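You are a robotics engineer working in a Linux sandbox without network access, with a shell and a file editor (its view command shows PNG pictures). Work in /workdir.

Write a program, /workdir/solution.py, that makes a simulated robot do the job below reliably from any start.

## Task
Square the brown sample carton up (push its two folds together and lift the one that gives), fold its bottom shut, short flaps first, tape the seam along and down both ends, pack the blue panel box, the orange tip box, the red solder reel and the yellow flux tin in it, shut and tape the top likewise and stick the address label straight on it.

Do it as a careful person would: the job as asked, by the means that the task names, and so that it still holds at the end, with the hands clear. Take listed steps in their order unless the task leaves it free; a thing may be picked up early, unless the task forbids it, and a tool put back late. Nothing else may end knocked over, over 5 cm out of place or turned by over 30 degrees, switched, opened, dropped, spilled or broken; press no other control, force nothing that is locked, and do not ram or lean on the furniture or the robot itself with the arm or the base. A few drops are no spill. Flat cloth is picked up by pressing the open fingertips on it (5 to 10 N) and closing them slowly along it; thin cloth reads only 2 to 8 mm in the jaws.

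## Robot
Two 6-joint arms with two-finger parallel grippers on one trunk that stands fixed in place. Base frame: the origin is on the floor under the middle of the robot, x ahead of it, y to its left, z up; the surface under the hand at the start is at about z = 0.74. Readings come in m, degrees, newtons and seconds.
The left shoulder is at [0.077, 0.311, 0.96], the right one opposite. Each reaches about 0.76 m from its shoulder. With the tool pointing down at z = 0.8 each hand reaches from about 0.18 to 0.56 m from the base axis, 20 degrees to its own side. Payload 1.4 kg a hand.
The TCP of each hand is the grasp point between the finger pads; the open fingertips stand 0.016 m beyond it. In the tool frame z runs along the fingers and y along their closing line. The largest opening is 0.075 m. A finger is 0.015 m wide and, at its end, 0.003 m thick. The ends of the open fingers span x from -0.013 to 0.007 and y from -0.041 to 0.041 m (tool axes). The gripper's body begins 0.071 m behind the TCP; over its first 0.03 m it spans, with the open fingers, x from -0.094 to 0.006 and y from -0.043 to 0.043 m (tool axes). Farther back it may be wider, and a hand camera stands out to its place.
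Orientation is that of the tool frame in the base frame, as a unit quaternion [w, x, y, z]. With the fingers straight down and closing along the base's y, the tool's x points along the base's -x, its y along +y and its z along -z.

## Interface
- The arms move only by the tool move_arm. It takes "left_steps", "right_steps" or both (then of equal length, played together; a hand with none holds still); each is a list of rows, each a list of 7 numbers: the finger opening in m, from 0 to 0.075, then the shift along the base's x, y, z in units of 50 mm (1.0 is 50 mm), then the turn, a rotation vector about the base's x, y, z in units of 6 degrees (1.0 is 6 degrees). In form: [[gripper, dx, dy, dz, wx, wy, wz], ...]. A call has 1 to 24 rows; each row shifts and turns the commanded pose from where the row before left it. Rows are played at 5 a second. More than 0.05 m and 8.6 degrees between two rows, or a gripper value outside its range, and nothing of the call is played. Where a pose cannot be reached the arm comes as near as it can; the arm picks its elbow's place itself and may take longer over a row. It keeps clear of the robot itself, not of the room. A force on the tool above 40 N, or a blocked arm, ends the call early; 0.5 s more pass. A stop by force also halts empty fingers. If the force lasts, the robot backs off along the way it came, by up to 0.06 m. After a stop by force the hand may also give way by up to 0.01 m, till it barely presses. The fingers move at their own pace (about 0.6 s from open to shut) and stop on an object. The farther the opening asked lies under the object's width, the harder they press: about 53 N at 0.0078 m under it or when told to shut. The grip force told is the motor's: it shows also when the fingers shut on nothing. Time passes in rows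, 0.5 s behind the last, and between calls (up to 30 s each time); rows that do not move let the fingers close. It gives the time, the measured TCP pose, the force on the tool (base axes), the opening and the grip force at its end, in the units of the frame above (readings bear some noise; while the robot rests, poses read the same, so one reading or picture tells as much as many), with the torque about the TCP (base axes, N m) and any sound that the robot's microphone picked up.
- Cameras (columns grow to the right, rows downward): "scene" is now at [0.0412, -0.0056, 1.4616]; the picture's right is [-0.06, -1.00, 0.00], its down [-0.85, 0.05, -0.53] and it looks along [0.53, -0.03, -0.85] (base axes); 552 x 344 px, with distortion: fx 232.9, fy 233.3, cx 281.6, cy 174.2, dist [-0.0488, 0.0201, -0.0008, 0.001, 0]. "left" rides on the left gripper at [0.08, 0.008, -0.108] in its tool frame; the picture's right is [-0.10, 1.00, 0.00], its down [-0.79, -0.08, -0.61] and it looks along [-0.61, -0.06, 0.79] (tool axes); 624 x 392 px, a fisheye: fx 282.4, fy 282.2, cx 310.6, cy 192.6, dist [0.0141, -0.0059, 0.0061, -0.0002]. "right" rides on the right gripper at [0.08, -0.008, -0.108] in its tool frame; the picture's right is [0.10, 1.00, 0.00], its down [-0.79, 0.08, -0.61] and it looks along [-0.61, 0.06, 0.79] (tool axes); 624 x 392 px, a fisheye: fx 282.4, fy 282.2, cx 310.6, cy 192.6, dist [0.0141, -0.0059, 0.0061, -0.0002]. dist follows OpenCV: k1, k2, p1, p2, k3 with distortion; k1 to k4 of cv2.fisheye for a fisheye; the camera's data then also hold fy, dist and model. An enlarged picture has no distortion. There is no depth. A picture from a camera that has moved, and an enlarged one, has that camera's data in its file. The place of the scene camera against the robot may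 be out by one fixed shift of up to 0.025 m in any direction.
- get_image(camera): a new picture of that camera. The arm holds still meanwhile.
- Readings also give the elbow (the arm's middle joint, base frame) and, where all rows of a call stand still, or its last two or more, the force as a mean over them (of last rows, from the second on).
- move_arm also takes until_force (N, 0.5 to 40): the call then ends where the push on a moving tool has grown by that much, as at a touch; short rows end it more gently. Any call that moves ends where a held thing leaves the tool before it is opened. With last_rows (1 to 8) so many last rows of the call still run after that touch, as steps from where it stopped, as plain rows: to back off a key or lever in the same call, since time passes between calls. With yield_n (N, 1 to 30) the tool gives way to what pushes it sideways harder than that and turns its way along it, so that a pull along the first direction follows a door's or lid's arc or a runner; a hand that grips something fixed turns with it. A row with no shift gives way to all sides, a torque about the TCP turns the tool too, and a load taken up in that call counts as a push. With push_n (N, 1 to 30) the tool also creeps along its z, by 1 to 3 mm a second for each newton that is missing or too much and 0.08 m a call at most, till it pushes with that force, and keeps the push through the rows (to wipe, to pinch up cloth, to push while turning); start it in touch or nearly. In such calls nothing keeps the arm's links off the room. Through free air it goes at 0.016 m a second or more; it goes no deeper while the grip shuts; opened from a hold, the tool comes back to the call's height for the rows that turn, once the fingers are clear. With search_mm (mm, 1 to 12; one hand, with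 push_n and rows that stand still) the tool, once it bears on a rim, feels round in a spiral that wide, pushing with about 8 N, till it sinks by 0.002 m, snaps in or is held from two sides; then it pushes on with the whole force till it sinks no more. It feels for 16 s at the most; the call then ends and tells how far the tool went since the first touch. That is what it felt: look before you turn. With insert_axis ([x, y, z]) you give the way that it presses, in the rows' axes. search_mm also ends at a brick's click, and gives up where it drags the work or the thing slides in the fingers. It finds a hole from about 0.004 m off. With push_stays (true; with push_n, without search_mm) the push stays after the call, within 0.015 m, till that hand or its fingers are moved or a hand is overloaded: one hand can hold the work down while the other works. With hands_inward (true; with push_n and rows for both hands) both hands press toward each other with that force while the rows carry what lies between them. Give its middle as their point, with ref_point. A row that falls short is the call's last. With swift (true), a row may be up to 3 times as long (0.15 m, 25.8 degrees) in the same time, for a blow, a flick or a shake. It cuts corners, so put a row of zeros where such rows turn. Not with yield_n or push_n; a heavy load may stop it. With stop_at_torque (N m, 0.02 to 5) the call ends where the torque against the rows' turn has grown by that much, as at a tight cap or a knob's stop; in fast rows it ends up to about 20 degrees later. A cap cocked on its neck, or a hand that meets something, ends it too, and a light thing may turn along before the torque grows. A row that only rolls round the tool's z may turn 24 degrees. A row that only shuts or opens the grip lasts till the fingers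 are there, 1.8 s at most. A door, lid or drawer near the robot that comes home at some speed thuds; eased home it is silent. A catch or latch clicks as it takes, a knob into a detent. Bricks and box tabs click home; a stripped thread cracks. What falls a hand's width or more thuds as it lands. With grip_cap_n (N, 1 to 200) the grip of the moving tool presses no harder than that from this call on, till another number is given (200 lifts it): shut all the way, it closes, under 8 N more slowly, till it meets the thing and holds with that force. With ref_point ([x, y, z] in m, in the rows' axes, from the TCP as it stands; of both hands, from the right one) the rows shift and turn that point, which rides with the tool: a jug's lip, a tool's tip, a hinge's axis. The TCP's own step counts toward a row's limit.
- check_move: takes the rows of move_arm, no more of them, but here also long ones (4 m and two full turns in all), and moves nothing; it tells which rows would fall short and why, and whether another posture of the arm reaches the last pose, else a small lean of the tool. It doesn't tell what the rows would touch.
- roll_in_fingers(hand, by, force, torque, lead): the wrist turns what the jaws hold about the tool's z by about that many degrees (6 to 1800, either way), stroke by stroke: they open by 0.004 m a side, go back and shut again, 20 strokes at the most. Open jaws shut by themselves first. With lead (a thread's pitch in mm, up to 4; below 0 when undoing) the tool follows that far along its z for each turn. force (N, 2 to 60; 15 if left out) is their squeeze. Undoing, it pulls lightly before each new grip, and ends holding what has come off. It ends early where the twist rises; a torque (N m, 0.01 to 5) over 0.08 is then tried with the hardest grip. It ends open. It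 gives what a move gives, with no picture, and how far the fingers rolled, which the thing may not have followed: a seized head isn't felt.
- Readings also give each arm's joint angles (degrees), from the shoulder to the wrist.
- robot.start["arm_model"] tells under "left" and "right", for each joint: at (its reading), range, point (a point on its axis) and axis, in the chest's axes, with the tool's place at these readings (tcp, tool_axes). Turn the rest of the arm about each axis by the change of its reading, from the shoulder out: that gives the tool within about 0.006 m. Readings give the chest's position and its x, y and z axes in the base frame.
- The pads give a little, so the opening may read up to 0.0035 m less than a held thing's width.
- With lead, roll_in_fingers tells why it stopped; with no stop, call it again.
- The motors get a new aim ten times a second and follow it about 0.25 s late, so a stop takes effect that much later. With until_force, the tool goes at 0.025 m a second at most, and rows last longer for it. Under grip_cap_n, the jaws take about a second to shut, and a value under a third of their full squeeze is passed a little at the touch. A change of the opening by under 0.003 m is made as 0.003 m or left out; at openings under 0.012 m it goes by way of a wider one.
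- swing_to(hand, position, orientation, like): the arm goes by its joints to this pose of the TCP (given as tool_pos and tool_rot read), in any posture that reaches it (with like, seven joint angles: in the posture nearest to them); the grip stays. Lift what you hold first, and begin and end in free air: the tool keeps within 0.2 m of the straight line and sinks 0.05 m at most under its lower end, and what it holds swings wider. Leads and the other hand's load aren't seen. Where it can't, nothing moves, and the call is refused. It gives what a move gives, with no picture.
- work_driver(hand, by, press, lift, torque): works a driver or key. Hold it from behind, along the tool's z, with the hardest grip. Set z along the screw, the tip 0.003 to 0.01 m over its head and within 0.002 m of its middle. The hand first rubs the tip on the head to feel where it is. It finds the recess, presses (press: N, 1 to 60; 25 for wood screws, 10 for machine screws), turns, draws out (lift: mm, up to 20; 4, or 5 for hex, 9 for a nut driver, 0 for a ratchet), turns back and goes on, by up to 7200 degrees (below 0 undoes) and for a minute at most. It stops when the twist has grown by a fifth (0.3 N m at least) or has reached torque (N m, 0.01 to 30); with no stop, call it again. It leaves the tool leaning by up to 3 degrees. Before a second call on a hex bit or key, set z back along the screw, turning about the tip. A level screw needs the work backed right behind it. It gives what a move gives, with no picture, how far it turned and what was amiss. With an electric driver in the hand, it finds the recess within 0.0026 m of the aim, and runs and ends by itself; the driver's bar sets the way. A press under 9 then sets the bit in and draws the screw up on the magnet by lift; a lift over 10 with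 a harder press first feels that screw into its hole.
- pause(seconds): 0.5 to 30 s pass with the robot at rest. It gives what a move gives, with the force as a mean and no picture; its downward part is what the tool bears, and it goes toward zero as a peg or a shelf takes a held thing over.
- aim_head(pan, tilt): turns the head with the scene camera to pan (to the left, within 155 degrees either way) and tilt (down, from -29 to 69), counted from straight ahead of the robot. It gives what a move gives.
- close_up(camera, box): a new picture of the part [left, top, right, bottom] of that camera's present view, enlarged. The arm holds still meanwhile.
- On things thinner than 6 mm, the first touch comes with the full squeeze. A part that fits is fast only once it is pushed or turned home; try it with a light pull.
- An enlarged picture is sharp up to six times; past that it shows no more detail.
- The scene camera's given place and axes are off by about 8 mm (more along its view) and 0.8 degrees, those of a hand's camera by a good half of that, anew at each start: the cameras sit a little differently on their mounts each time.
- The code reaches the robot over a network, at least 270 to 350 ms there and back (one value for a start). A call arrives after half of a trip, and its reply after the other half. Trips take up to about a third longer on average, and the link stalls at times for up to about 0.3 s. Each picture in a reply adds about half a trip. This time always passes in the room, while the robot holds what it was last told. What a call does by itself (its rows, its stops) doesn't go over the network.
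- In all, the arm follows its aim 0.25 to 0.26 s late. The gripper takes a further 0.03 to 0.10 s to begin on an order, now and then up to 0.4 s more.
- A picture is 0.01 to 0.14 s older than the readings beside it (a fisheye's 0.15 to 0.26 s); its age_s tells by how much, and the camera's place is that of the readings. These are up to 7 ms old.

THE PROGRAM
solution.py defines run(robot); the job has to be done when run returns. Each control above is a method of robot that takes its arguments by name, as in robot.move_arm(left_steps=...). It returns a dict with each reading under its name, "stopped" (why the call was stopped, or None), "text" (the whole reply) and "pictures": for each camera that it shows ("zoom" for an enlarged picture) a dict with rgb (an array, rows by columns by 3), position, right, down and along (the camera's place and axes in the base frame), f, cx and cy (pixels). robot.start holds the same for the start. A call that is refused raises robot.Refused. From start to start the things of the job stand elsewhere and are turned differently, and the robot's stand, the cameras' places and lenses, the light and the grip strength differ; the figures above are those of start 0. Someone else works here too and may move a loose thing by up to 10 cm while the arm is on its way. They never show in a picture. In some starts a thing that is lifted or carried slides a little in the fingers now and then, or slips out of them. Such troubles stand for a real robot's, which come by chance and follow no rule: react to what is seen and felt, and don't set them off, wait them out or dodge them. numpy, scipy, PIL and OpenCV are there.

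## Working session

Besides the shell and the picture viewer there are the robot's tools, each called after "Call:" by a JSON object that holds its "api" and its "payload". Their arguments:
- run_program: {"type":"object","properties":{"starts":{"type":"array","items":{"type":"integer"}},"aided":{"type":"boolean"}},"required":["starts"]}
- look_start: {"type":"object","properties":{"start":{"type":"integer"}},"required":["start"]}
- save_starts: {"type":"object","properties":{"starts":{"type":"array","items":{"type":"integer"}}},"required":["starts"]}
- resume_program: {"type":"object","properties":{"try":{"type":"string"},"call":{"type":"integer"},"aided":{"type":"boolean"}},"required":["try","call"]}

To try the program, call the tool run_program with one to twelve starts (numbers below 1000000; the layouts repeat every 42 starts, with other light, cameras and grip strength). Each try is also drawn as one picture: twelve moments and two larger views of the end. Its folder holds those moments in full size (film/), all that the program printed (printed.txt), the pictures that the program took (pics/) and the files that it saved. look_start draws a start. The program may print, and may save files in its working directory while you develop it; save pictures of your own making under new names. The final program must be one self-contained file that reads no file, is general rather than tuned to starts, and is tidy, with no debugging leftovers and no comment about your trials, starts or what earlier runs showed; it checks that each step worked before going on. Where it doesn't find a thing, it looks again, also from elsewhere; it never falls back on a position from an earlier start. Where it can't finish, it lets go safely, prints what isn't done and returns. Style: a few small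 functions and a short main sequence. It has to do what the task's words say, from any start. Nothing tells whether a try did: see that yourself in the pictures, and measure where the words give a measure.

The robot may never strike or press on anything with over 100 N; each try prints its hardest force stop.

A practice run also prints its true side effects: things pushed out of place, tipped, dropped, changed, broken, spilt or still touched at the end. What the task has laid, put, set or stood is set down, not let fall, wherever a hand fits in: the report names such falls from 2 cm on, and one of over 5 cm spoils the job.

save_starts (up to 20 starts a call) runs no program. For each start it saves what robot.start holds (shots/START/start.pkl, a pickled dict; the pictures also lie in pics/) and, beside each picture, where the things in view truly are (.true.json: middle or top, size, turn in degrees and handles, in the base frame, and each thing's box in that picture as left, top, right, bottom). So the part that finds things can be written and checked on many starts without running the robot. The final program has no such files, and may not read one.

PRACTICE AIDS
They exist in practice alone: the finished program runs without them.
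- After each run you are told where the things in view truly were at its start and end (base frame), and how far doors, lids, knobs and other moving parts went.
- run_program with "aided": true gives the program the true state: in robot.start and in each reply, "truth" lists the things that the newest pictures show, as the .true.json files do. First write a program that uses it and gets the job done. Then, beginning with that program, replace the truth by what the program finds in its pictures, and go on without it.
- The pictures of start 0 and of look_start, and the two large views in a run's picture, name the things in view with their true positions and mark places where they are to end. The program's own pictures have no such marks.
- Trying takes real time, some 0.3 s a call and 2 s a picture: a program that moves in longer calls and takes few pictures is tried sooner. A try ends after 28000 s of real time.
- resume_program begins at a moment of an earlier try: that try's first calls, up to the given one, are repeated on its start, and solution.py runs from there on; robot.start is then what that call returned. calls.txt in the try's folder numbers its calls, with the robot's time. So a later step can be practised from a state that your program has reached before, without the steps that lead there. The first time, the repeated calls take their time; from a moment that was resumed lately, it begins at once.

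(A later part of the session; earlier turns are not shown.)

```bash
cd /workdir; cat src/c_see.py src/f_square.py src/g_carry.py
```

```text
# ---------------------------------------------------------------- seeing

# log(red / green) and log(blue / green), counted from the table's
HUES = {'table': (0, 0), 'blue': (-.12, .25), 'sheen': (.14, .1), 'grey': (.23, -.25), 'card': (.45, -.59),
        'tape': (.62, -.83), 'orange': (.78, -.96), 'red': (1.1, -.36), 'pink': (.6, -.22), 'yellow': (.36, -1.3)}
COLOURS = [*HUES, 'dark', 'white']
FINGERS = np.array([(x, s * y, z) for s in (1, -1) for x, y, z in
                    ((.007, .003, .016), (-.008, .003, .016), (.007, .023, -.05), (-.07, .023, -.05))])


def logs(picture):
    return np.log(cv2.GaussianBlur(picture['rgb'].astype(np.float32), (0, 0), .8) + 8)


def table_colour(picture):
    """The commonest bluish colour."""
    light = logs(picture)
    blueness = light[..., 2] - light[..., 0]
    return np.median(light[blueness > .75 * np.percentile(blueness, 93)], 0)


class View:
    """A picture sorted into colours, with its camera corrected by `fix` (a shift and a turn)."""

    def __init__(self, picture, table, fix=np.zeros(6)):
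        self.picture = picture
        self.correct(fix)
        self.matrix = np.array([[picture['f'], 0, picture['cx']], [0, picture.get('fy', picture['f']), picture['cy']],
                                [0, 0, 1]])
        self.dist = vec(*picture.get('dist', np.zeros(5)))
        self.fisheye = picture.get('model') == 'fisheye'
        light = logs(picture) - table
        self.hue = light[..., (0, 2)] - light[..., 1:2]
        self.colour = np.argmin([((self.hue - centre) ** 2).sum(-1) for centre in HUES.values()], 0)
        grey = self.colour == COLOURS.index('grey')
        self.colour[grey & (light[..., 1] < -.05)] = COLOURS.index('dark')
        self.colour[grey & (light[..., 1] > .3)] = COLOURS.index('white')

    def correct(self, fix):
        self.origin = self.picture['position'] + fix[:3]
        self.axes = cv2.Rodrigues(fix[3:])[0] @ np.column_stack([self.picture[k] for k in ('right', 'down', 'along')])

    def project(self, points):
        local = (points - self.origin) @ self.axes
        flat = local[..., :2] / np.maximum(local[..., 2:], .01)
        radius, k = np.linalg.norm(flat, axis=-1, keepdims=True) + 1e-9, self.dist
        if self.fisheye:
            flat = flat / radius * np.arctan(radius) * np.polyval([*k[::-1], 1], np.arctan(radius) ** 2)
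        else:
            flat = flat * (1 + k[0] * radius ** 2 + k[1] * radius ** 4)
        return flat * np.diag(self.matrix)[:2] + self.matrix[:2, 2]

    def on_level(self, pixels, z):
        """Where the pixels' rays meet the height z."""
        undistort = cv2.fisheye.undistortPoints if self.fisheye else cv2.undistortPoints
        flat = undistort(np.reshape(pixels, (-1, 1, 2)).astype(float), self.matrix, self.dist)[:, 0]
        rays = np.c_[flat, np.ones(len(flat))] @ self.axes.T
        return self.origin + rays * (z - self.origin[2]) / rays[:, 2:]

    def has(self, colours):
        return np.isin(self.colour, [COLOURS.index(name) for name in colours.split()])

    def draw(self, solids):
        """The mask of convex solids, each given by its corners."""
        mask = np.zeros(self.colour.shape, np.uint8)
        for corners in solids:
            pixels = np.clip(self.project(corners) * 16, -1e6, 1e6).astype(np.int32)
            cv2.fillConvexPoly(mask, cv2.convexHull(pixels), 1, shift=4)
        return mask

    def share(self, solids, colours, outside=()):
        """How much of the solids' outline has these colours."""
        mask = self.draw(solids) > self.draw(outside)
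        return self.has(colours)[mask].mean() if mask.any() else 0.

    def misfit(self, looks, outside):
        """The bare table inside the outline and the thing's colours just around it, against its colours inside."""
        inside = self.draw([solid for _, solids in looks for solid in solids])
        around = cv2.dilate(inside, np.ones((int(inside.sum() ** .5 / 3) | 1,) * 2)) > inside | self.draw(outside)
        own = self.has(' '.join(colours for colours, _ in looks).replace('dark', '') or 'dark')
        return (self.has('table')[inside > 0].sum() + own[around].sum()) / (own[inside > 0].sum() + 1)

    def hue_at(self, points):
        return cv2.mean(self.hue, self.draw([Box(point, np.full(3, .003)).corners() for point in points]))[:2] * vec(1, 1)

    def blobs(self, colours, z, outside=()):
        """The patches of these colours as points at height z, the largest first."""
        mask = cv2.morphologyEx((self.has(colours) > self.draw(outside)).astype(np.uint8), cv2.MORPH_OPEN, np.ones((2, 2)))
        count, labels, stats, _ = cv2.connectedComponentsWithStats(mask)
        order = 1 + np.argsort(-stats[1:, cv2.CC_STAT_AREA])
        return [self.on_level(np.argwhere(labels == i)[:, ::-1], z) for i in order[:8] if stats[i, cv2.CC_STAT_AREA] > 8]

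    def fit(self, looks, guesses, moves, outside=()):
        """The values for which looks(values), a list of (colours, solids), covers its colours best."""
        other = np.where(self.has('table'), -1, -.2)
        worth = {colours: np.where(self.has(colours) > self.draw(outside), 1, other).astype(np.float32)
                 for colours, _ in looks(guesses[0])}

        def score(values):
            total, covered = 0., np.zeros(self.colour.shape, np.uint8)
            for colours, solids in looks(values):
                mask = cv2.subtract(self.draw(solids), covered)
                total += cv2.mean(worth[colours], mask)[0] * cv2.countNonZero(mask)
                covered |= mask
            return total

        def climb(values, sizes):
            best = score(values)
            for size in sizes:
                before = None
                while before != best:
                    before = best
                    for move in np.vstack([moves, -moves]) * size:
                        while (tried := score(values + move)) > best:
                            best, values = tried, values + move
            return values, best

        guesses = sorted((vec(*guess) for guess in guesses), key=score)[-4:]
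        return climb(max((climb(guess, (4, 2)) for guess in guesses), key=lambda found: found[1])[0], (1, .5, .25))[0]

    def fingertip(self, tcp, axes, reach):
        """The pixel of the shut fingers' tip, within `reach` of where it should be, and how well the wedge fits."""
        tip = tcp + axes @ TIP
        pixel = self.project(tip)
        scale = self.matrix[0, 0] / ((tip - self.origin) @ self.axes[:, 2])
        half, room = int(.022 * scale), int(reach * scale)
        edge = 2 * (half + room)
        column, row = np.clip(np.round(pixel), 0, np.array(self.colour.shape[::-1])).astype(int) + edge
        wedge = np.pad(self.draw([tcp + FINGERS @ axes.T]), edge)[row - half:row + half + 1, column - half:column + half + 1]
        ring = cv2.dilate(wedge, np.ones((half // 2 * 2 + 1,) * 2)) - wedge
        template = (wedge / max(wedge.sum(), 1) - ring / max(ring.sum(), 1)).astype(np.float32)
        dark = np.pad(self.has('dark').astype(np.float32), edge, constant_values=.5)
        half += room
        match = cv2.matchTemplate(dark[row - half:row + half + 1, column - half:column + half + 1], template, cv2.TM_CCORR)
        _, quality, _, place = cv2.minMaxLoc(match)
        return pixel + place - room, quality


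def camera_fix(sightings):
    """The scene camera's shift and turn that put the fingertips, each a (view, tcp, axes), where they are seen."""
    fix = np.zeros(6)
    for reach in (.055, .015):
        found = [(view, tcp + axes @ TIP, *view.fingertip(tcp, axes, reach)) for view, tcp, axes in sightings]
        found = [entry for entry in found if entry[3] > .6]

        def misses(fix):
            for view, *_ in sightings:
                view.correct(fix)
            return np.array([(view.project(tip) - pixel) / view.matrix[0, 0] * norm(tip - view.origin)
                             for view, tip, pixel, _ in found]).ravel()

        prior = vec(.02, .02, .02, .012, .012, .012)
        fix = least_squares(lambda fix: np.r_[misses(fix) / .003, fix / prior], fix, loss='soft_l1', x_scale=prior).x
        agreeing = (np.linalg.norm(misses(fix).reshape(-1, 2), axis=1) < .01).sum()
    return fix, agreeing


# ---------------------------------------------------------------- squaring the carton up

SLIDE = (37, 100), (0, .1)


def flat_room(bench, spot):
    """How far the flat carton would lie from the nearest thing."""
    grid = np.array(list(product(np.linspace(-.186, .186, 13), np.linspace(-.123, .123, 9), [.01])))
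    return bench.room(spot.at() + grid @ spot.axes.T, CARTON)


def at_fold(hand, spot, angle, lean, tilt):
    """The left fingertips at the foot of the opening carton, or the right ones astride its upper right edge.

    The carton slides to the right as it opens, to leave room for its walls to lean over.
    """
    spot = spot.shifted(np.interp(angle, *SLIDE) - np.interp(spot.bend, *SLIDE))
    inward, away = SIDE[hand] * spot.axes[:, 0], spot.axes[:, 1]
    camera = unit(inward * np.sign(tilt) * np.interp(angle, (16, 50), (.14, 0)) - away)     # the lowest corner leads
    if hand == 'left':
        axes = leaning(camera, tilt, inward, np.interp(angle, (16, 50, 75, 112), (max(lean, 23), 23, 27, 52)))
        return touching(spot.at(-.111, -.01, np.interp(angle, (16, 37, 75), (0, .005, .008))), axes, -Z)
    axes = leaning(camera, tilt, inward, np.interp(angle, (9, 37), (lean, 14)))
    width = np.interp(angle, (37, 87), (.06, .028))
    return Aim(spot.at(.112 + .153 * cos(angle), -.01, .002 + .153 * sin(angle)), axes, width,
               TIP + vec(.007 * np.sign(tilt), -width / 2, 0))


def at_folds(bench, spot):
    """The easiest way for both hands to open the carton; it begins just beside the folds."""
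    def way(hand, *style):
        beside = at_fold(hand, spot, spot.bend, *style).moved(-SIDE[hand] * .013 * spot.axes[:, 0])
        angles = (75, 100, 112) if hand == 'left' else (75, 110, 135)
        return [aim.moved(.004 * Z) for aim in (beside, *(at_fold(hand, spot, angle, *style) for angle in angles))]
    return together(way, bench.obstacles(CARTON), (34, 24, 14), (12, -12, 24, 36))


def place_to_open(bench):
    """The spot near the flat carton's own that leaves most room for it and the hands."""
    spot = bench.spots[CARTON]
    spots = [Spot(x, y, yaw) for x in np.arange(max(.3, bench.near + .1), .53, .02)
             for y in np.arange(-.12, .13, .015) for yaw in range(-115, -59, 10)]

    def score(goal):
        halfway = flat_room(bench, spot.toward(goal, .5))
        on_table = min(goal.at(.2)[0], goal.at(-.2)[0]) - bench.near - .06
        return min(flat_room(bench, goal) / .02, 1) + min(halfway / .04, 0) + min(on_table / .02, 0) - (
            goal.apart(spot) + 1.5 * abs(goal.x - .41) + ((goal.yaw + 83) / 45) ** 2)

    spots = sorted([spot] * int(abs(spot.yaw + 85) < 30) + spots, key=score)[-120:]
    return max(spots, key=lambda goal: score(goal) + 2 * min(at_folds(bench, goal.shifted(-.075))[1], .6) + .1 * (goal is spot))


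def drag_flat(bench, goal):
    """Two fingertips press on the flat carton and slide it toward the goal."""
    def plan(spot):
        end = spot.toward(goal, min(1, 60 / (abs(goal.yaw - spot.yaw) + 1)))
        across = heading(-90 - (end.yaw - spot.yaw) / 2 - spot.yaw)[:2] * vec(.11, .08)
        ahead = heading(-spot.yaw)[:2] * np.clip(.36 - spot.x, 0, .09)

        def way(hand, tilt, turn):
            axes = leaning(heading(180 - SIDE[hand] * turn), tilt)
            place = np.clip(ahead - SIDE[hand] * across, (-.16, -.1), (.16, .1))
            aims = [touching(spot.toward(end, part).at(*place, .008), axes, -Z) for part in (0, .33, .67, 1)]
            pull = unit(aims[-1].point - aims[0].point + 1e-6)
            return [aims[0].moved(.05 * Z), aims[0].pressing(-5 * Z), *(aim.pressing(2 * pull - 5 * Z) for aim in aims[1:]),
                    aims[-1].moved(.05 * Z)]
        return together(way, bench.obstacles(CARTON), (10, 25), (20, 50, 80))[0]

    spot = bench.spots[CARTON]
    bench.arms.stroke(*bench.approach(CARTON, plan))
    bench.spots[CARTON] = spot.toward(goal, min(1, 60 / (abs(goal.yaw - spot.yaw) + 1)))
    bench.find(CARTON)


def lay_out(bench):
    """Brings the flat carton, its print to the right, to where it can be opened."""
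    if isinstance(bench.kinds[CARTON], Tube):
        bench.kinds[CARTON], bench.spots[CARTON] = Flat(), bench.spots[CARTON].shifted(.075)._replace(bend=0)
    spot = bench.find(CARTON)
    plain = [bench.detail.share([spot.shifted(turn=turn).box((.04, .17), (-.025, .025), (.007, .008)).corners()], 'card')
             for turn in (0, 180)]
    if plain[0] > plain[1]:
        bench.spots[CARTON] = spot._replace(yaw=wrap(spot.yaw + 270) - 90)
    for _ in range(6):
        goal = place_to_open(bench)
        if goal.apart(bench.spots[CARTON]) < .012:
            break
        drag_flat(bench, goal)
    bench.kinds[CARTON], bench.spots[CARTON] = Tube(), bench.spots[CARTON].shifted(-.075)


def feel_folds(bench, higher):
    """Puts the fingertips on the folds, and returns a function that gives their aims as the carton opens.

    A flat carton gives only if it is pushed right at its creases, so their height is taken from the table by touch.
    """
    def plan(spot):
        stages, _, chosen = at_folds(bench, spot._replace(bend=spot.bend * (spot.bend > 18)))
        styles.update(chosen)
        return [{hand: aim.moved(height * Z) for hand, aim in stages[0].items()} for height in (.06, .01, -.013)]

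    def stage(angle, part=1.):
        """The right hand presses along the wall that it lifts, and the left one bears that."""
        press = part * np.interp(angle, (10, 25, 50, 75, 100), (18, 13, 9, 5.5, 4))
        lift = part * np.interp(angle, (0, 55), (0, 4.5))
        push, drag = spot.axes @ vec(cos(angle), 0, sin(angle)) * -press, spot.axes @ vec(-sin(angle), 0, cos(angle)) * lift
        left, right = (at_fold(hand, spot, angle, *styles[hand]).moved(rises[hand] * Z) for hand in SIDE)
        return {'left': left.pressing(NONE, -push - drag),
                'right': right.pressing(push, drag)}

    arms, styles = bench.arms, {}
    near, down = bench.approach(CARTON, plan)
    arms.follow(near, within=.003)
    arms.glide(down, step=.004)
    spot = bench.spots[CARTON]
    spot = bench.spots[CARTON] = spot.shifted(-.013)._replace(bend=spot.bend if spot.bend > 18 else 2)
    along = spot.axes[:, 0]
    rises = {hand: arms.point(hand, down[hand].at)[2] - TABLE + rise for hand, rise in zip(SIDE, higher)}
    if spot.bend > 2:
        rises['right'] = -.006
    tips = stage(spot.bend, 0)
    arms.follow({'left': tips['left']}, within=.0015, tries=1 + 3 * (higher[0] > 0))
    arms.follow({'right': tips['right'].moved(.026 * along)}, within=.0015, tries=4)
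    arms.glide({'right': tips['right'].moved(-.008 * along)}, step=.004)
    return stage


def open_out(bench, higher):
    """Pushes the folds together, lifts the right one, and holds it past square till the creases have set."""
    def slack(angle, part=1.):
        """Goes on to this angle, and tells how much farther apart the fingertips are than they should be."""
        tips = stage(angle, part)
        if angle < 40:
            arms.glide(tips, step=.005)
        else:
            arms.follow(tips, within=.008, tries=2, step=.006)
        read = [arms.point(hand, aim.at) for hand, aim in tips.items()]
        return norm(read[0] - read[1]) - norm(tips['left'].point - tips['right'].point)

    def gives():
        if slack(spot.bend, .35) < -.032 or (held := slack(spot.bend, .65)) < -.04:
            return False
        return all(-.03 < slack(angle) - held < .011 + .025 * (angle > 40) for angle in
                   (5, 9, 16, 25, 37, 50, 63, 75, 87, 100, 112) if angle > spot.bend)

    arms, stage = bench.arms, feel_folds(bench, higher)
    spot = bench.spots[CARTON]
    if gives():
        spot = bench.spots[CARTON] = spot.shifted(SLIDE[1][1] - np.interp(spot.bend, *SLIDE))._replace(bend=112)
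        arms.glide({'left': arms.aim['left'].pressing(NONE).moved(spot.axes @ vec(-.06, 0, .045))})
        bench.park('left')
        for angle in (120, 127, 131):
            arms.follow({'right': stage(angle)['right']}, within=.008, limit=5, tries=2, step=.008)
        arms.wait(30)
        for angle in (124, 112, 100, 90, 84):
            arms.follow({'right': stage(angle, 0)['right']}, tries=1, step=.008)
    arms.glide({hand: arms.aim[hand].pressing(NONE) for hand in SIDE}, step=.008)
    for hand in 'right', 'left':
        arms.glide({hand: arms.aim[hand].moved(spot.axes @ vec(-SIDE[hand] * .015, 0, .05))})
    bench.find(CARTON)


def square_up(bench):
    for higher in (0, 0), (.0045, -.0015), (0, -.002), (0, .002), (.0025, 0), (.0065, -.003), (0, .003), (0, 0):
        if bench.spots[CARTON].bend < 18:
            lay_out(bench)
        open_out(bench, higher)
        if 80 < bench.spots[CARTON].bend < 105:
            return
    raise Trouble('the carton does not open')


# ---------------------------------------------------------------- moving the squared carton

BOTTOM_UP, UPRIGHT = .171, .1                           # the height of the upper creases
LYING = Item('card tape', (LENGTH, .175, WIDTH), 180)   # on its side, with the bottom shut


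def work_spot(bench, yaw):
    """A place that suits both arms, and where the carton has room to turn."""
    def score(spot):
        return min(bench.room(spot.at(z=.02)[None], CARTON), .19) - .25 * norm(spot.at() - vec(.39, -.02, TABLE))
    return max((Spot(x, y, yaw) for x in np.arange(max(.3, bench.near + .105), .52, .01)
                for y in np.arange(-.12, .12, .01)), key=score)


def pinched(bench, path, half, force):
    """Stages that carry the carton between two fingertips.

    path lists their middle, the way from left to right, and how far the hands are swung about it.
    """
    def way(hand, lean, tilt, roll):
        def aim(middle, azimuth, swing=0., off=0.):
            inward, away = SIDE[hand] * heading(azimuth), heading(azimuth + 90)
            axes = rot(np.cross(away, Z), tilt + swing) @ leaning(heading(180 + SIDE[hand] * roll), 0, inward, lean)
            return touching(middle - (half + off) * inward, axes, inward).pressing(force * inward * (off == 0))
        return [aim(*path[0], off=.04).moved(.03 * Z), aim(*path[0], off=.012), *(aim(*place) for place in path),
                aim(*path[-1], off=.012), aim(*path[-1], off=.04).moved(.03 * Z)]
    return together(way, bench.obstacles(CARTON), (30, 24), (0, 15, -15, 30, -30, 45, -45), (50, 42, 65))


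def carry(bench, plan):
    arms = bench.arms
    near, *path, off, above = bench.approach(CARTON, lambda spot: plan(spot)[0])
    arms.follow(near)
    if arms.stroke(*path):
        arms.follow(path[-1], limit=5, tries=4)         # the soft arms trail behind a heavy carton
        arms.lead = {hand: np.zeros(6) for hand in SIDE}
        arms.stroke(off, above)


def tip_over(bench, depth, height, y, z, kind):
    """Lifts the carton by the point (y, z) of its end walls, swings its top away by a quarter turn, and sets it down."""
    def plan(spot):
        start, end = spot.at(0, y, z), goal.at(0, z - height / 2, depth / 2 - y)
        top = TABLE + np.hypot(depth / 2 - y, max(z, height - z)) + .016
        path = [(start + part * (end - start) + rise * (top - start[2] - part * (end - start)[2]) * Z,
                 spot.yaw + part * (goal.yaw - spot.yaw), swing)
                for part, rise, swing in ((0, 0, 30), (0, .5, 18), (.2, 1, 0), (.6, 1, -15), (1, 1, -30), (1, .4, -30), (1, 0, -30))]
        return pinched(bench, path, LENGTH / 2, 6)

    goal = work_spot(bench, -90)
    carry(bench, plan)
    bench.kinds[CARTON], bench.spots[CARTON] = kind, goal
    bench.find(CARTON)


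def turn_over(bench):
    bring(bench, -90)
    tip_over(bench, WIDTH, LYING.size[1], -.045, .113, LYING)
    tip_over(bench, LYING.size[1], WIDTH, -.024, WIDTH / 2, Standing(UPRIGHT, 'short'))


def stand_up(bench):
    """Scoops up the near upper flap, carries the carton by it, and tips it over its far lower edge at the work spot."""
    def plan(spot):
        def way(hand, first, skew, last, offset):
            def aim(pitch, slope, width=0., part=0., lift=0.):
                bend = (slope - pitch) * (width == 0) + 4 * part * (width > 0)
                body = spot.toward(goal, part).axes @ spin(0, -pitch)
                foot = (1 - part) * spot.at(0, .123, lift) + part * goal.at(0, -WIDTH / 2, lift)
                axes = body @ spin(0, pitch - slope) @ spin(2, -SIDE[hand] * skew) @ frame(Y, -SIDE[hand] * X)
                edge = foot + body @ vec(-SIDE[hand] * offset, -BOTTOM_UP - FLAP * cos(bend), .155 + FLAP * sin(bend))
                return Aim(edge, axes, width, vec(0, -SIDE[hand] * width / 2 * (1 - part), -.022))

            start = aim(0, first, .062).opened(.075)
            scoop = [aim(part * first, first, width) for part, width in ((.2, .06), (.5, .04), (.75, .022), (.85, 0))]
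            carried = [aim(slope - 4, slope, 0, part, .014) for part, slope in np.linspace((0, first), (1, last), 6)]
            return [start.moved(-.07 * start.axes[:, 2]), start, *scoop, aim(first - 19, first), *carried,
                    aim(last - 6, last, 0, 1), aim(last, last, .014, 1), aim(90, last, .035, 1)]
        return either(way, bench.obstacles(CARTON), (20, 30, 40, 50), (20, 30, 10), (84, 78, 72), (0, .04))[0]

    arms, goal = bench.arms, work_spot(bench, -90)
    for _ in range(4):
        bench.park()
        stages = bench.approach(CARTON, plan)
        hand, = stages[0]
        arms.follow(stages[0])
        arms.glide(*stages[1:5], step=.008)
        arms.wait(.5)
        if arms.width(hand) > .001 and arms.glide(*stages[5:], step=.01):
            bench.kinds[CARTON], bench.spots[CARTON] = Standing(BOTTOM_UP, 'short'), goal
        arms.let_go(hand, .04)
        bench.find(CARTON)
        if isinstance(bench.kinds[CARTON], Standing):
            return
    raise Trouble('the carton cannot be stood up')


def bring(bench, yaw, within=.018):
    """Slides and turns the standing carton to the work spot, at this yaw."""
    for _ in range(7):
        goal = work_spot(bench, yaw)
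        if bench.spots[CARTON].apart(goal) < within:
            return

        def stroke(spot):
            sense = np.sign(goal.yaw - spot.yaw)
            azimuth = wrap(spot.yaw + 88 + 8 * sense, 90) - 88 - 8 * sense
            turn = np.clip(goal.yaw - spot.yaw, -138 - azimuth, -36 - azimuth)
            return azimuth, goal._replace(yaw=spot.yaw + turn, bend=spot.bend)

        def plan(spot):
            azimuth, end = stroke(spot)
            places = [spot.toward(end, part) for part in np.linspace(0, 1, 7)]
            path = [(place.at(z=bench.kinds[CARTON].rim - .025 + .004 * (place is not places[0])),
                     azimuth + place.yaw - spot.yaw) for place in places]
            return pinched(bench, path, LENGTH / 2 if abs(sin(azimuth - spot.yaw)) < .5 else WIDTH / 2, 6)

        carry(bench, plan)
        bench.spots[CARTON] = stroke(bench.spots[CARTON])[1]
        bench.find(CARTON)
    raise Trouble('the carton does not come to its place')
```

```bash
cd /workdir; cat src/h_flaps.py src/m_main.py dev/x3.py; cat dev/dbg.py; ls; ls runs 2>/dev/null | tail -12
```

```text
# ---------------------------------------------------------------- folding the flaps

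def facing(spot, hand):
    """The spot, turned by right angles till its x points to this hand's side."""
    return spot._replace(yaw=90 * SIDE[hand] + wrap(spot.yaw, 90))


def fold(bench, yaw, plan):
    """Folds two opposite flaps at once, so that the carton stays put, and holds them till their creases have set."""
    arms = bench.arms
    for _ in range(3):
        bring(bench, yaw, .018 if bench.spots[CARTON].bend > -15 else .08)
        *stages, last = bench.approach(CARTON, plan)
        done = arms.follow(*stages, within=.006, tries=4, limit=16, most=.03) and arms.follow(last, limit=11, most=.012)
        arms.wait(20 if done else .5)
        arms.withdraw(*SIDE, back=.11)
        if done:
            return
        bench.find(CARTON)
    raise Trouble('the flaps do not fold')


def splay(bench):
    """Bends the short flaps outward, to make room for the grippers."""
    def plan(spot):
        def way(hand, turn, tilt):
            def aim(angle, off=0.):
                flap = side.axes @ spin(1, angle)
                point = side.at(.112, 0, UPRIGHT) + flap @ vec(-.002 - off, 0, .055)
                return touching(point, leaning(heading(side.yaw + SIDE[hand] * turn), tilt), flap[:, 0])
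            side = facing(spot, hand)
            return [aim(0, .025).moved(.05 * Z), aim(0, .025), *map(aim, range(0, 81, 10))]
        return together(way, bench.obstacles(CARTON), (0, 12, 24), (20, 28))[0]

    fold(bench, -90, plan)
    bench.spots[CARTON] = bench.spots[CARTON]._replace(bend=-45)
    bench.find(CARTON)


def fold_short(bench):
    """Folds the short flaps far in, so that they spring back to about level."""
    def plan(spot):
        def way(hand, turn):
            def aim(angle, off=0.):
                flap, radius = side.axes @ spin(1, -angle), np.interp(angle, (15, 75, 110), (.054, .05, .058))
                point = flap @ vec(.002 + off, 0, radius) if angle > 0 else FLAP * flap[:, 2] + side.axes @ vec(.002 + off, 0, -.021)
                axes = leaning(heading(side.yaw + SIDE[hand] * turn), min(42, 168 - angle))
                return touching(side.at(.112, 0, bench.kinds[CARTON].rim) + point, axes, -flap[:, 0])
            side, first = facing(spot, hand), -60 * (spot.bend < -15)
            return [aim(first, .025).moved(.05 * Z), aim(first, .025), *map(aim, range(first, last + 1, 10))]
        return together(way, bench.obstacles(CARTON) + bench.kinds[CARTON].boxes(spot)[3:], (0, 12, 24))[0]

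    last = 150 if bench.kinds[CARTON].rim == BOTTOM_UP else 140     # at the top they meet the packed items
    fold(bench, -90, plan)
    bench.kinds[CARTON] = bench.kinds[CARTON]._replace(pair='long')
    bench.spots[CARTON] = bench.spots[CARTON]._replace(bend=0)
    bench.find(CARTON)


def fold_long(bench):
    """Each hand's upper finger folds a long flap; the lower one meets the wall, so that neither flap gets far ahead."""
    def plan(spot):
        def way(hand, tilt):
            def aim(gap, up, lean=54):
                axes = rot(out, -SIDE[hand] * tilt) @ leaning(SIDE[hand] * side.axes[:, 1], 0, -out, lean)
                return Aim(side.at(WIDTH / 2 + gap - .066 * cos(lean), 0, bench.kinds[CARTON].rim + up), axes, .066,
                           TIP + vec(-.003, .033 * np.sign(axes[2, 1]), 0))
            side = facing(spot, hand)
            out = side.axes[:, 0]
            return [aim(.07, .1), aim(.064, .053), *(aim(*place) for place in np.linspace((.039, .055), (.011, .049), 5)),
                    *(aim(.004, *place) for place in np.linspace((.044, 54), (.003, 42), 6))]
        return together(way, bench.obstacles(CARTON), (0, 15, -15, 30))[0]

    fold(bench, 0, plan)
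    bench.spots[CARTON] = bench.spots[CARTON]._replace(bend=52)
    bench.find(CARTON)


# ---------------------------------------------------------------- the job

def make_room(bench):
    bench.gun_home = bench.spots[GUN]
    move_gun(bench, gun_rest(bench))
    bench.park()
    clear_behind(bench)
    bench.find(CARTON)


def return_gun(bench):
    """Lays the gun where it was, or as near to there as the hand gets."""
    goals = [bench.gun_home._replace(x=bench.gun_home.x + out) for out in np.arange(0, .1, .01)]
    move_gun(bench, next((goal for goal in goals if easiest_hold(bench, goal)[1] > .25), goals[-1]))
    bench.park()


STEPS = [('make room', make_room), ('square the carton up', square_up), ('stand it bottom up', stand_up),
         ('fold the short bottom flaps', fold_short), ('fold the long bottom flaps', fold_long),
         ('tape the bottom', tape_seam), ('turn the carton over', turn_over), ('pack it', pack),
         ('fold the short top flaps', fold_short), ('fold the long top flaps', fold_long),
         ('tape the top', tape_seam), ('stick the label on', stick_label), ('put the tape gun back', return_gun)]


def give_up(bench):
    """Sets down what the hands hold, and takes them clear."""
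    arms = bench.arms
    for hand in SIDE:
        with suppress(Trouble, arms.robot.Refused):
            if arms.load.pop(hand, None) is not None:
                arms.glide({hand: Aim(*arms.pose(hand), 0., NONE).moved(-.25 * Z)}, until_force=8)
            arms.let_go(hand, .06)
    with suppress(Trouble, arms.robot.Refused):
        bench.park()


def run(robot):
    bench = Bench(Arms(robot))
    steps = [('calibrate the camera', Bench.calibrate), ('find all things', Bench.survey), *STEPS]
    for number, (_, step) in enumerate(steps):
        try:
            step(bench)
        except (Trouble, robot.Refused) as trouble:
            give_up(bench)
            print('Stopped because %s. Not done: %s.' % (trouble, ', '.join(what for what, _ in steps[number:])))
            return
    print('The carton is packed, taped and labelled.')
NAMES='aside square stand short long tape over pack short2 long2 tape2 label home'.split()
def shots(f):
    def g(b):
        f(b); shot(b,.17)
    return g
_ls=label_skew
def label_skew(b):
    r=_ls(b); t=D.fresh.get('address label',{}); log('   label skew',r,'true',t.get('centre'),t.get('yaw'),D.fresh.get('C',{}).get('yaw')); return r
def run(robot):
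    steps(robot,[(n,shots(f)) for n,(_,f) in zip(NAMES,STEPS)])


# ---- development hooks
import pickle, time, traceback
np.set_printoptions(precision=4, suppress=True, linewidth=220)
class D: n=0; warn=0; truth={}; fresh={}; pics=[]; hist={}; t=0; keep=0; tag=''
def log(*a):
    s=' '.join(str(np.round(x,4)) if isinstance(x,(np.ndarray,float)) else '(%.3f,%.3f,%.0f,%.0f)'%x if isinstance(x,Spot) else str(x) for x in a)
    open('log.txt','a').write(s+'\n')
def mm(v): return np.round(np.asarray(v)*1000).astype(int)
_call=Arms.call
def call(s,name,**k):
    r=_call(s,name,**k); D.n+=1; D.t=r.get('t',D.t)
    T={t['name'].replace('brown sample carton','C'):t for t in r.get('truth',[])}
    if r.get('pictures'):
        D.fresh=T; D.truth.update(T)
        if D.keep:
            for pic in r['pictures'].values(): D.pics.append(dict(n=D.n,tag=D.tag,pic=pic,truth=T,reading={k:v for k,v in s.reading.items() if k not in('pictures','text','truth','arm_model')}))
    extra=[l for l in r['text'].split('\n') if not l.startswith(('left_','right_','chest','head','t: ','left joints','right joints','truth','stops so far','hardest press'))]
    if extra and name not in('close_up','get_image') and extra!=['heard: rip']: D.warn+=1; D.warn<40 and log('  !',D.n,name,str(extra).replace('; the commanded pose is now the measured one','').replace(' (the readings are from after the stop)','').replace(', approached as far as the arm can','')[:200])
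    return r
Arms.call=call
def st(a,tag=''):
    o=[f'#{D.n} t={D.t}',tag]
    for h in SIDE:
        if h in a.aim: o+=[h[0].upper(),mm(a.point(h,a.aim[h].at)),'e',mm(a.point(h,a.aim[h].at)-a.aim[h].point),'F',np.round(a.reading[h+'_ft_force']).astype(int),'w',a.width(h)]
    log(*o)
def ct():
    c=D.fresh.get('C'); o=[]
    if c: o+=['C',c['centre'],c['yaw'],c['tilt']]
    o+=[''.join(w[0] for w in k.split()[1:])+'=%d'%t['now'] for k,t in sorted(D.fresh.items()) if 'now' in t]
    log('    true',*o)
def dump(): pickle.dump(D.pics,open('pics.pkl','wb'))
def true_spot(name,T=None):
    T=T or D.truth; t=T.get({CARTON:'C',GUN:'red tape gun'}.get(name,name))
    if not t: return None
    s=Spot(*t['centre'][:2],t['yaw'])
    return s.shifted(.075) if name==CARTON else s
def errors(b):
    o=[]
    for n,s in b.spots.items():
        t=true_spot(n); p=b.kinds[n].period
        o.append(n.split()[-1]+(' ?' if not t else ' %d,%d,%d'%(*mm(s.at()-t.at())[:2],wrap(s.yaw-t.yaw,p) if p else 0)))
    return ' | '.join(o)
def mark(b,name):
    a=b.arms; robot=a.robot; a.robot=None; a.reading={k:v for k,v in a.reading.items() if k not in('pictures','truth','arm_model')}
    w=b.whole; keep=w.colour,w.picture; w.hue=None; w.colour=np.zeros(w.colour.shape,np.uint8); w.picture={k:v for k,v in w.picture.items() if k!='rgb'}
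    det=b.__dict__.pop('detail',None)
    import io,zlib
    class P(pickle.Pickler):
        def persistent_id(s,o): return o.__name__ if isinstance(o,type) and globals().get(o.__name__) is o else None
    f=io.BytesIO(); P(f).dump((D.n,b)); D.hist[name]=(D.n,zlib.compress(f.getvalue())); a.robot=robot; w.colour,w.picture=keep; b.detail=det
    pickle.dump(D.hist,open('state.pkl','wb')); log('== %s  call %d  t=%.0f'%(name,D.n,D.t))
def unmark(blob,robot=None):
    import io,zlib
    class U(pickle.Unpickler):
        def persistent_load(s,n): return globals()[n]
    D.n,b=U(io.BytesIO(zlib.decompress(blob))).load(); b.arms.robot=robot; return b
def carton_truth(b):
    T=D.fresh; k=b.kinds[CARTON]; c=T.get('C')
    if not c: return None
    if isinstance(k,Flat): return true_spot(CARTON,T)
    if isinstance(k,Tube): return Spot(*c['centre'][:2],c['yaw'])
    t=T.get('C inside')
    if 'C left wall' in T and 'C right wall' in T:
        l,r=vec(*T['C left wall']['centre']),vec(*T['C right wall']['centre']); return Spot(*((l+r)/2)[:2],angle_of(*(r-l)[:2]))
    if t: return Spot(*t['top'][:2],t['yaw'])
_find=Bench.find
def find(b,name):
    s=_find(b,name); t=carton_truth(b) if name==CARTON else true_spot(name,D.fresh); p=b.kinds[name].period
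    o=['#%d t=%.0f'%(D.n,D.t),'find',name.split()[-1],'(%.3f,%.3f,%.0f,%.0f)'%s,'m%.2f'%b.misfit]
    if t: o+=['err %d,%d,%d'%(*mm(s.at()-t.at())[:2],wrap(s.yaw-t.yaw,p) if p else 0)]
    if name==CARTON and D.fresh: o+=['tilt',D.fresh.get('C',{}).get('tilt')]+[''.join(w[0] for w in k.split()[1:])+'=%d'%t['now'] for k,t in sorted(D.fresh.items()) if 'now' in t]
    log(*o); return s
Bench.find=find
_match=Bench.match
def match(b,name,*a):
    s=_match(b,name,*a)
    if s is None: log('   no match',name,'m%.2f'%b.misfit)
    return s
Bench.match=match
def V(f,v=1):
    def g(b):
        D.verbose=v
        try: f(b)
        finally: D.verbose=0
    return g
_together=together
def together(way,*a,**k):
    r=_together(way,*a,**k)
    if r[1]<.4 and 'at_folds' not in way.__qualname__: log('  low comfort',way.__qualname__.split('.')[0],'%.2f'%r[1])
    return r
_either=either
def either(way,*a,**k):
    r=_either(way,*a,**k)
    if r[1]<.4 and 'grasping' not in way.__qualname__: log('  low comfort',way.__qualname__.split('.')[0],'%.2f'%r[1])
    return r
def peek(b,tag='',point=None,half=.19):
    b.close(b.spots[CARTON].at(z=.1) if point is None else point,half); st(b.arms,tag); ct()
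RESUME=None
def steps(robot,STEPS):
    import base64
    global RESUME
    t=time.time(); b=None; names=[n for n,_ in STEPS]
    try:
        if RESUME:
            def off(e):
                r=unmark(base64.b64decode(e[1])).arms.reading
                return sum(norm(vec(*r[k])-robot.start[k]) for k in('left_tool_pos','right_tool_pos'))+1e-4*abs(r['t']-robot.start.get('t',0))
            RESUME=min(RESUME,key=off)
            b=unmark(base64.b64decode(RESUME[1]),robot); b.arms.reading={**b.arms.reading,**robot.start}; STEPS=STEPS[names.index(RESUME[0])+1:] if RESUME[0] in names else STEPS
        else: b=Bench(Arms(robot)); b.calibrate(); b.survey(); log(b.fix,'edges',mm([b.near,b.back,b.left,b.right])); mark(b,'survey')
        for name,f in STEPS:
            D.tag=name; D.b=b; f(b); mark(b,name)
    except Exception: log(traceback.format_exc()[-700:])
    log('real %.0f sim %.0f calls %d'%(time.time()-t,D.t,D.n)); dump()
def why(hand,aims,obstacles,load=None):
    c=comfort(hand,aims,obstacles,load); i=int(c.argmin()); aim=aims[i]; q=joints(hand,aim); m=np.minimum(q-LOW,HIGH-q)
    if m.min()/14<=c[i]+1e-6: return '%s[%d] %.2f J%d=%.0f'%(hand[0],i,c[i],m.argmin()+1,q[m.argmin()])
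    best=min(obstacles+TRUNK,key=lambda box: comfort(hand,[aim],[box],load)[0]+1e-6*(box is not TRUNK[0])); tool=hand_balls(aim.grip)
    if load is not None: tool=np.vstack([tool,load])
    B=arm_balls(hand,q,tool); g=best.gap(B); k=int((g+np.r_[np.full(13,-.03),-np.minimum(.2*(TIP[2]-tool[:,2]),.022)]).argmin())
    return '%s[%d] %.2f %s gap %d to %s'%(hand[0],i,c[i],'link%d'%k if k<13 else 'tool%s'%mm(tool[k-13,:3]),g[k]*1000,mm(best.middle))
_glide=Arms.glide
def glide(a,*S,**k):
    if D.split and len(S)>1: return all([glide(a,s,**k) for s in S])
    r=_glide(a,*S,**k); s=S[-1]
    if D.verbose>1: D.b.close(D.b.spots[CARTON].at(z=.08),.2)
    if D.verbose:
        o=['#%d'%D.n]
        for h in s: o+=[h[0].upper(),mm(a.point(h,s[h].at)-s[h].point),np.round(a.reading[h+'_ft_force']).astype(int),'w%d'%(a.width(h)*1000)]
        for h in s if D.joints else (): o+=['q',np.round(joints(h,s[h])).astype(int),np.round(np.delete(a.reading[h+'_joint angles'],2)).astype(int),'lead',np.round(a.lead[h],1)]
        if D.verbose>1: o+=[mm(D.fresh.get('C',{}).get('centre',[0,0])[:2]),D.fresh.get('C',{}).get('yaw'),D.fresh.get('C',{}).get('tilt')]+[''.join(w[0] for w in k.split()[1:])+'=%d'%t['now'] for k,t in sorted(D.fresh.items()) if 'now' in t and abs(t['now'])>1.5]
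        if D.zs: o+=['%s=%d'%(''.join(w[0] for w in k.split()),round(t['centre'][2]*1000-740)) for k,t in sorted(D.fresh.items()) if k.startswith('C ') and 'centre' in t]
        log(*o)
    return r
Arms.glide=glide; D.verbose=0; D.joints=0; D.split=0; D.zs=0
def overlay(view,looks,name):
    im=view.picture['rgb'][...,::-1].copy()
    for c,solids in looks:
        for s in solids: cv2.polylines(im,[cv2.convexHull(view.project(s).astype(np.int32))],True,(0,255,0),1)
    cv2.imwrite(name,im)
_fit=View.fit
def fit(v,looks,*a):
    r=_fit(v,looks,*a)
    if 'roller_error' in looks.__qualname__: overlay(v,looks(r),'ov%d.png'%D.n); log('   roller',mm(r[:2]),r[2])
    return r
View.fit=fit
def flip(b): b.spots[CARTON]=b.spots[CARTON].shifted(turn=-180)
def shot(b,half=.13): b.close(b.spots[CARTON].at(z=.12),half); cv2.imwrite('shot%d.png'%D.n,b.detail.picture['rgb'][...,::-1])
_unmark=unmark
def unmark(blob,robot=None):
    b=_unmark(blob,robot)
    b.kinds.update({k:v for k,v in ITEMS.items()})
    if robot and not hasattr(b,'tables'):
        b.tables={'scene':b.table,**{h:table_colour(robot.get_image(camera=h)['pictures'][h]) for h in SIDE}}; D.n+=2
    return b
_m2=Bench.match
def m2(b,name,view,g):
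    s=_m2(b,name,view,g)
    if view.fisheye:
        overlay(view,b.kinds[name].looks(s or g[0]),'ov%d.png'%D.n)
        if s: log('   hand sees',name.split()[0],mm(s.at()-g[0].at())[:2],'%.0f m%.2f'%(s.yaw-g[0].yaw,b.misfit))
    return s
Bench.match=m2
_lic=lies_in_carton
def lies_in_carton(b,h,name):
    r=_lic(b,h,name); t=D.fresh.get(name); sp=b.spots[CARTON]
    log('   in carton',name.split()[0],r,*([mm((vec(*t['centre'])-sp.at())@sp.axes),'yaw %.0f'%wrap(t['yaw']-sp.yaw,180),'tilt',t.get('tilt')] if t else [])); return r
_taped=taped
def taped(b):
    r=_taped(b); sp=b.spots[CARTON]; v=b.detail
    log('   taped',r,[int(100*min(norm(v.hue_at([on_top(b,sp,x,y)])-v.hue_at([on_top(b,sp,x,s) for s in(-.05,.05)])) for y in(-.011,.011))) for x in np.linspace(-.1,.1,11)]); return r
_g2=Arms.glide
def g2(a,*S,**k):
    n=len(a.sounds); r=_g2(a,*S,**k)
    if D.roll and 'right' in S[-1]:
        aim=S[-1]['right']; sp=D.b.spots[CARTON]; o=on_top(D.b,sp); A=sp.axes; x=[]
        if D.roll>1:
            D.b.close(sp.at(.1,0,D.b.kinds[CARTON].rim),.09); cv2.imwrite('r%d.png'%D.n,D.b.detail.picture['rgb'][...,::-1]); c=carton_truth(D.b); g=D.fresh.get('red tape gun')
            x=['C',mm((c.at()-sp.at())@A)[:2] if c else '','G',mm((vec(*g['centre'])-o)@A) if g else '']
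        log('#%d'%D.n,'aim',mm((aim.point-o)@A),'at',mm((a.point('right',aim.at)-o)@A),'F',np.round(vec(*a.reading['right_ft_force'])@A).astype(int),a.sounds[n:].replace('heard: ',''),*x)
    return r
Arms.glide=g2; D.roll=0; D.rollv=0
_rt=roll_tape
def roll_tape(b,s):
    D.roll=D.rollv
    try: return _rt(b,s)
    finally: D.roll=0
_print=print
def print(*a): log('  PRINT',*a); _print(*a)
__pycache__
dev
pics
runs
shots
solution.py
src
start0
view
098_start1
099_start1
100_start1
101_start1
102_start0
102_start12
102_start2
102_start3
102_start6
102_start7
102_start8
102_start9
```

```bash
cd /workdir; cat src/b_arms.py; cat dev/lg dev/res dev/sum
```

```text
# ---------------------------------------------------------------- moving the arms

MOST_LEAD = vec(7, 7, 7, 25, 25, 12)
MOST_LAG = .105                                         # farther behind its command, an arm counts as blocked


class Arms:
    """Moves the soft arms: by checked ways through free air, and with feedback where they touch."""

    def __init__(self, robot):
        self.robot = robot
        self.reading = robot.start
        self.sent = {hand: (*self.pose(hand), min(.075, self.width(hand))) for hand in SIDE}
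        self.lead = {hand: np.zeros(6) for hand in SIDE}       # how far the joints' commands run ahead
        self.aim = {}
        self.load = {}                                         # balls of what a hand holds
        self.unsure = set()                                    # hands whose commanded pose a stop has changed
        self.sounds = ''
        self.random = np.random.default_rng(0)

    def call(self, name, **arguments):
        reply = getattr(self.robot, name)(**arguments)
        if 't' in reply:
            self.reading = reply
            self.sounds += ''.join(line for line in reply['text'].split('\n') if line.startswith('heard'))
        return reply

    def pose(self, hand):
        return vec(*self.reading[hand + '_tool_pos']), from_quaternion(self.reading[hand + '_tool_rot'])

    def point(self, hand, at=TIP):
        tcp, axes = self.pose(hand)
        return tcp + axes @ at

    def width(self, hand):
        return self.reading[hand + '_gripper_width']

    def play(self, paths, step, **options):
        """Runs each hand through its list of (tcp, axes, opening); False if that was cut short."""
        rows, poses = {hand: [] for hand in paths}, {hand: [] for hand in paths}
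        last = {hand: self.sent[hand] for hand in paths}
        for stage in zip(*paths.values()):
            stage = dict(zip(paths, stage))
            moves = {hand: (to[0] - last[hand][0], rotvec(to[1] @ last[hand][1].T)) for hand, to in stage.items()}
            count = max(max(norm(shift), norm(turn) * .3) for shift, turn in moves.values()) // step + 1
            for hand, (shift, turn) in moves.items():
                tcp, axes, grip = last[hand]
                for part in np.arange(1, count + 1) / count:
                    opening = float(np.clip(grip + part * (stage[hand][2] - grip), 0, .075))
                    rows[hand].append([opening, *map(float, np.r_[shift / .05, np.degrees(turn) / 6] / count)])
                    poses[hand].append((tcp + part * shift, cv2.Rodrigues(part * turn)[0] @ axes, opening))
            last = stage
        for first in range(0, len(rows[hand]), 24):
            reply = self.call('move_arm', **{h + '_steps': rows[h][first:first + 24] for h in paths}, **options)
            stopped = reply['stopped'] or 'out of reach' in reply['text']
            for hand in paths:
                end = poses[hand][:first + 24][-1]
                self.sent[hand] = (*self.pose(hand), end[2]) if stopped else end
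            if stopped:
                self.unsure |= set(paths)
                return False
        return True

    def command(self, hand, aim):
        """The pose to ask for so that the hand comes to its aim and presses there."""
        q = joints(hand, aim)
        jac = jacobian(hand, q, aim.at)[:3]
        strain = jac.T @ (aim.push + aim.drag) / STIFFNESS
        strain = np.degrees(strain) / max(1, norm(jac @ strain) / MOST_LAG)
        return (*forward(hand, np.clip(q + self.lead[hand] + strain, LOW + .5, HIGH - .5))[:2], aim.grip)

    def glide(self, *stages, step=.015, **options):
        """Straight from one stage ({hand: aim}) to the next, without feedback."""
        self.aim.update(stages[-1])
        return self.play({hand: [self.command(hand, stage[hand]) for stage in stages] for hand in stages[0]},
                         step, **options)

    def correct(self, hand, aim, limit):
        """Adds to the lead what the hand lags behind its aim, except along its push. Returns that lag."""
        tcp, axes = self.pose(hand)
        lag = shift = aim.point - tcp - axes @ aim.at
        jac = jacobian(hand, joints(hand, aim), aim.at)
        if aim.push.any():
            along = unit(aim.push)
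            spring = along @ np.linalg.inv(jac[:3] / STIFFNESS @ jac[:3].T)
            shift = lag - along * (spring @ lag) / (spring @ along)
            lag = lag - along * (lag @ along)
        lead = self.lead[hand] + .8 * np.degrees(np.linalg.solve(jac, np.r_[shift, rotvec(aim.axes @ axes.T)]))
        force = np.linalg.lstsq(jac[:3].T / FRICTION[:, None], STIFFNESS * np.radians(lead) / FRICTION, rcond=None)[0]
        self.lead[hand] = lead / max(1, norm(force) / limit, *np.abs(lead) / MOST_LEAD)
        return norm(lag)

    def follow(self, *stages, within=.004, limit=14, tries=3, step=.012, most=1.):
        """From stage to stage with feedback, straining by `limit` newtons at most.

        False as soon as a hand is stopped, or stays farther than `most` from its aim.
        """
        for stage in stages:
            for _ in range(tries):
                if not self.glide(stage, step=step):
                    return False
                lag = max(self.correct(hand, aim, limit) for hand, aim in stage.items())
                if lag < within:
                    break
            if lag > most:
                return False
        return True

    def feel(self, hand, aim):
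        """Presses at the aim, and returns the shift along the push from there to where the hand comes to rest."""
        if not self.follow({hand: aim}, within=.003, limit=9, tries=1):
            raise Trouble('the %s arm was stopped' % hand)
        return unit(aim.push) * ((self.point(hand, aim.at) - aim.point) @ unit(aim.push))

    def grip(self, hand, width, **options):
        self.aim[hand] = self.aim[hand].opened(width)
        self.play({hand: [(*self.sent[hand][:2], width)]}, 1, **options)

    def let_go(self, hand, width, back=.06):
        """Eases off where the hand is, opens it, and draws it back along its fingers."""
        tcp, axes = self.pose(hand)
        self.lead[hand] = np.zeros(6)
        self.glide({hand: Aim(tcp, axes, self.aim[hand].grip, NONE)})
        self.grip(hand, width)
        self.glide({hand: self.aim[hand].moved(-back * axes[:, 2])})

    def withdraw(self, *hands, back=.09):
        """Eases off and draws the hands back along their fingers, all at once."""
        here = {hand: Aim(*self.pose(hand), self.aim[hand].grip, NONE) for hand in hands}
        self.lead.update({hand: np.zeros(6) for hand in hands})
        self.glide(here, {hand: aim.moved(-back * aim.axes[:, 2]) for hand, aim in here.items()})

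    def stroke(self, *stages, step=.008):
        """Glides through the stages, and draws back if that is cut short."""
        done = self.glide(*stages, step=step)
        if not done:
            self.withdraw(*stages[0])
        return done

    def wait(self, seconds):
        self.call('pause', seconds=seconds)

    def tool_balls(self, hand, width):
        return np.vstack([hand_balls(width), *([self.load[hand]] if hand in self.load else [])])

    def apart(self, hand, q, width):
        """The gap to the other arm, at each of the joint angles q."""
        other = OTHER[hand]
        balls = arm_balls(hand, q, self.tool_balls(hand, width))[..., None, :]
        still = arm_balls(other, inverse(other, *self.pose(other)), self.tool_balls(other, self.width(other)))
        return (np.linalg.norm(balls[..., :3] - still[:, :3], axis=-1) - balls[..., 3] - still[:, 3]).min((-1, -2))

    def clearance(self, hand, q, width, obstacles):
        """The least gap to the obstacles, the trunk and the other arm, at each of the joint angles q."""
        balls = arm_balls(hand, q, self.tool_balls(hand, width))
        return np.min([self.apart(hand, q, width), *(box.gap(balls).min(-1) for box in obstacles + TRUNK)], 0)

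    def plan(self, hand, aim, obstacles):
        """A short way in joint angles that keeps off everything, or None."""
        start, goal = inverse(hand, *self.pose(hand)), joints(hand, aim)
        width = max(aim.grip, self.width(hand))
        ends = self.clearance(hand, np.array([start, goal]), width, obstacles) - .004

        def route(vias):
            nodes = [start, *vias, goal]
            return np.vstack([np.linspace(a, b, int(np.abs((b - a) * vec(1, 1, 1, .6, .6, .4)).max() / 2.5) + 2)[1:]
                              for a, b in zip(nodes, nodes[1:])])

        def free(way, margin):
            run = np.linalg.norm(np.diff(forward(hand, way)[0], axis=0, prepend=self.pose(hand)[0][None]), axis=1).cumsum()
            need = np.minimum(margin, np.minimum(ends[0] + run / 6, ends[1] + (run[-1] - run) / 6))
            return all((self.clearance(hand, way[part], width, obstacles) > need[part]).all()
                       for part in (slice(2, None, 5), slice(None)))

        if free(route([]), .035):
            return route([])
        for margin, spread in ((.035, 12), (.03, 25), (.015, 15), (.015, 40)):
            tries = [np.clip(start + np.outer(np.sort(self.random.random(count)), goal - start)
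                             + self.random.normal(0, spread, (count, 6)) - vec(0, spread / 2, 0, 0, 0, 0),
                             LOW + 5, HIGH - 5) for count in (1, 2) * 100]
            for way in sorted(map(route, tries), key=len):
                if free(way, margin):
                    return way
        return None

    def travel(self, hand, aim, obstacles):
        """Takes one hand through free air to its aim."""
        for _ in range(3):
            way = self.plan(hand, aim, obstacles)
            if way is None:
                raise Trouble('no free way for the %s arm' % hand)
            self.lead[hand], self.aim[hand] = np.zeros(6), aim
            tcps, axes, _ = forward(hand, np.clip(way[::-2][::-1], LOW + .5, HIGH - .5))
            if self.play({hand: [(*pose, aim.grip) for pose in zip(tcps, axes)]}, .04):
                return self.settle(hand)
        raise Trouble('the %s arm was stopped on its way' % hand)

    def settle(self, hand):
        """After a stop, tells the robot afresh which pose is commanded."""
        if hand in self.unsure:
            tcp, axes, _ = self.sent[hand]
            try:
                self.call('swing_to', hand=hand, position=list(map(float, tcp)), orientation=to_quaternion(axes),
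                          like=self.reading[hand + '_joint angles'])
                self.unsure.discard(hand)
            except self.robot.Refused:
                pass
#!/bin/bash
# lg <run prefix> <from mark or -> [lines]: the log from that mark on
cd /workdir; for d in runs/$1*; do echo $d; if [ "${2:--}" = - ]; then cat $d/log.txt; else sed -n "/== $2 /,\$p" $d/log.txt; fi | grep -v -E '^ +(File|D.tag|~|raise|steps|Traceback)|^Traceback|^$' | sed -E 's/ [a-z]{2,3}f=-?[01]\b//g; s/ +/ /g; s/\[ /[/g; s/ w 0.0( |$)/ /g; s/; the commanded pose is now the measured one//; s/ bw=[0-9]+//; s/ rw=[0-9]+//' | cut -c1-170 | head -${3:-60}; done
#!/bin/bash
# res "<run prefix>:<mark> ..." <runner files...>: solution.py that goes on from any of these marks
cd /workdir; P=$1; shift
python3 - $P <<'PY'
import sys,pickle,base64,glob
o=[]
for a in sys.argv[1:]:
    r,m=a.split(':'); R=sorted(glob.glob('runs/'+r+'*'))[0]
    n,blob,*t=pickle.load(open(R+'/state.pkl','rb'))[m]
    o.append((m,base64.b64encode(blob).decode())); print(R,m,'call',n)
open('dev/_state.py','w').write('RESUME=%r\n'%(o,))
PY
dev/mk dev/dbg.py dev/_state.py "$@"
#!/bin/bash
# sum <run prefix> [lines]: marks, warnings and the end of each log
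cd /workdir; for d in runs/$1*; do echo "$d: $(grep '^==' $d/log.txt | awk '{printf "%s:%s ",$2,$4}')"; grep -E '^  ! |PRINT|low comfort|taped|in carton|label skew' $d/log.txt | grep -v -E "heard: (snap|rip|snap, rip)'\]" | cut -c1-150 | sed -E 's/ +/ /g; s/move_arm //' | head -${3:-12}; sed -n "$(grep -n '^==' $d/log.txt | tail -1 | cut -d: -f1),\$p" $d/log.txt | grep -v -E '^  ! |^==|^ +(File|D.tag|~|raise|steps|f\(b|\^)|^Traceback|^$' | sed -E 's/ [a-z]{2,3}f=-?[01]\b//g; s/ +/ /g' | cut -c1-140 | tail -${2:-5}; done
```

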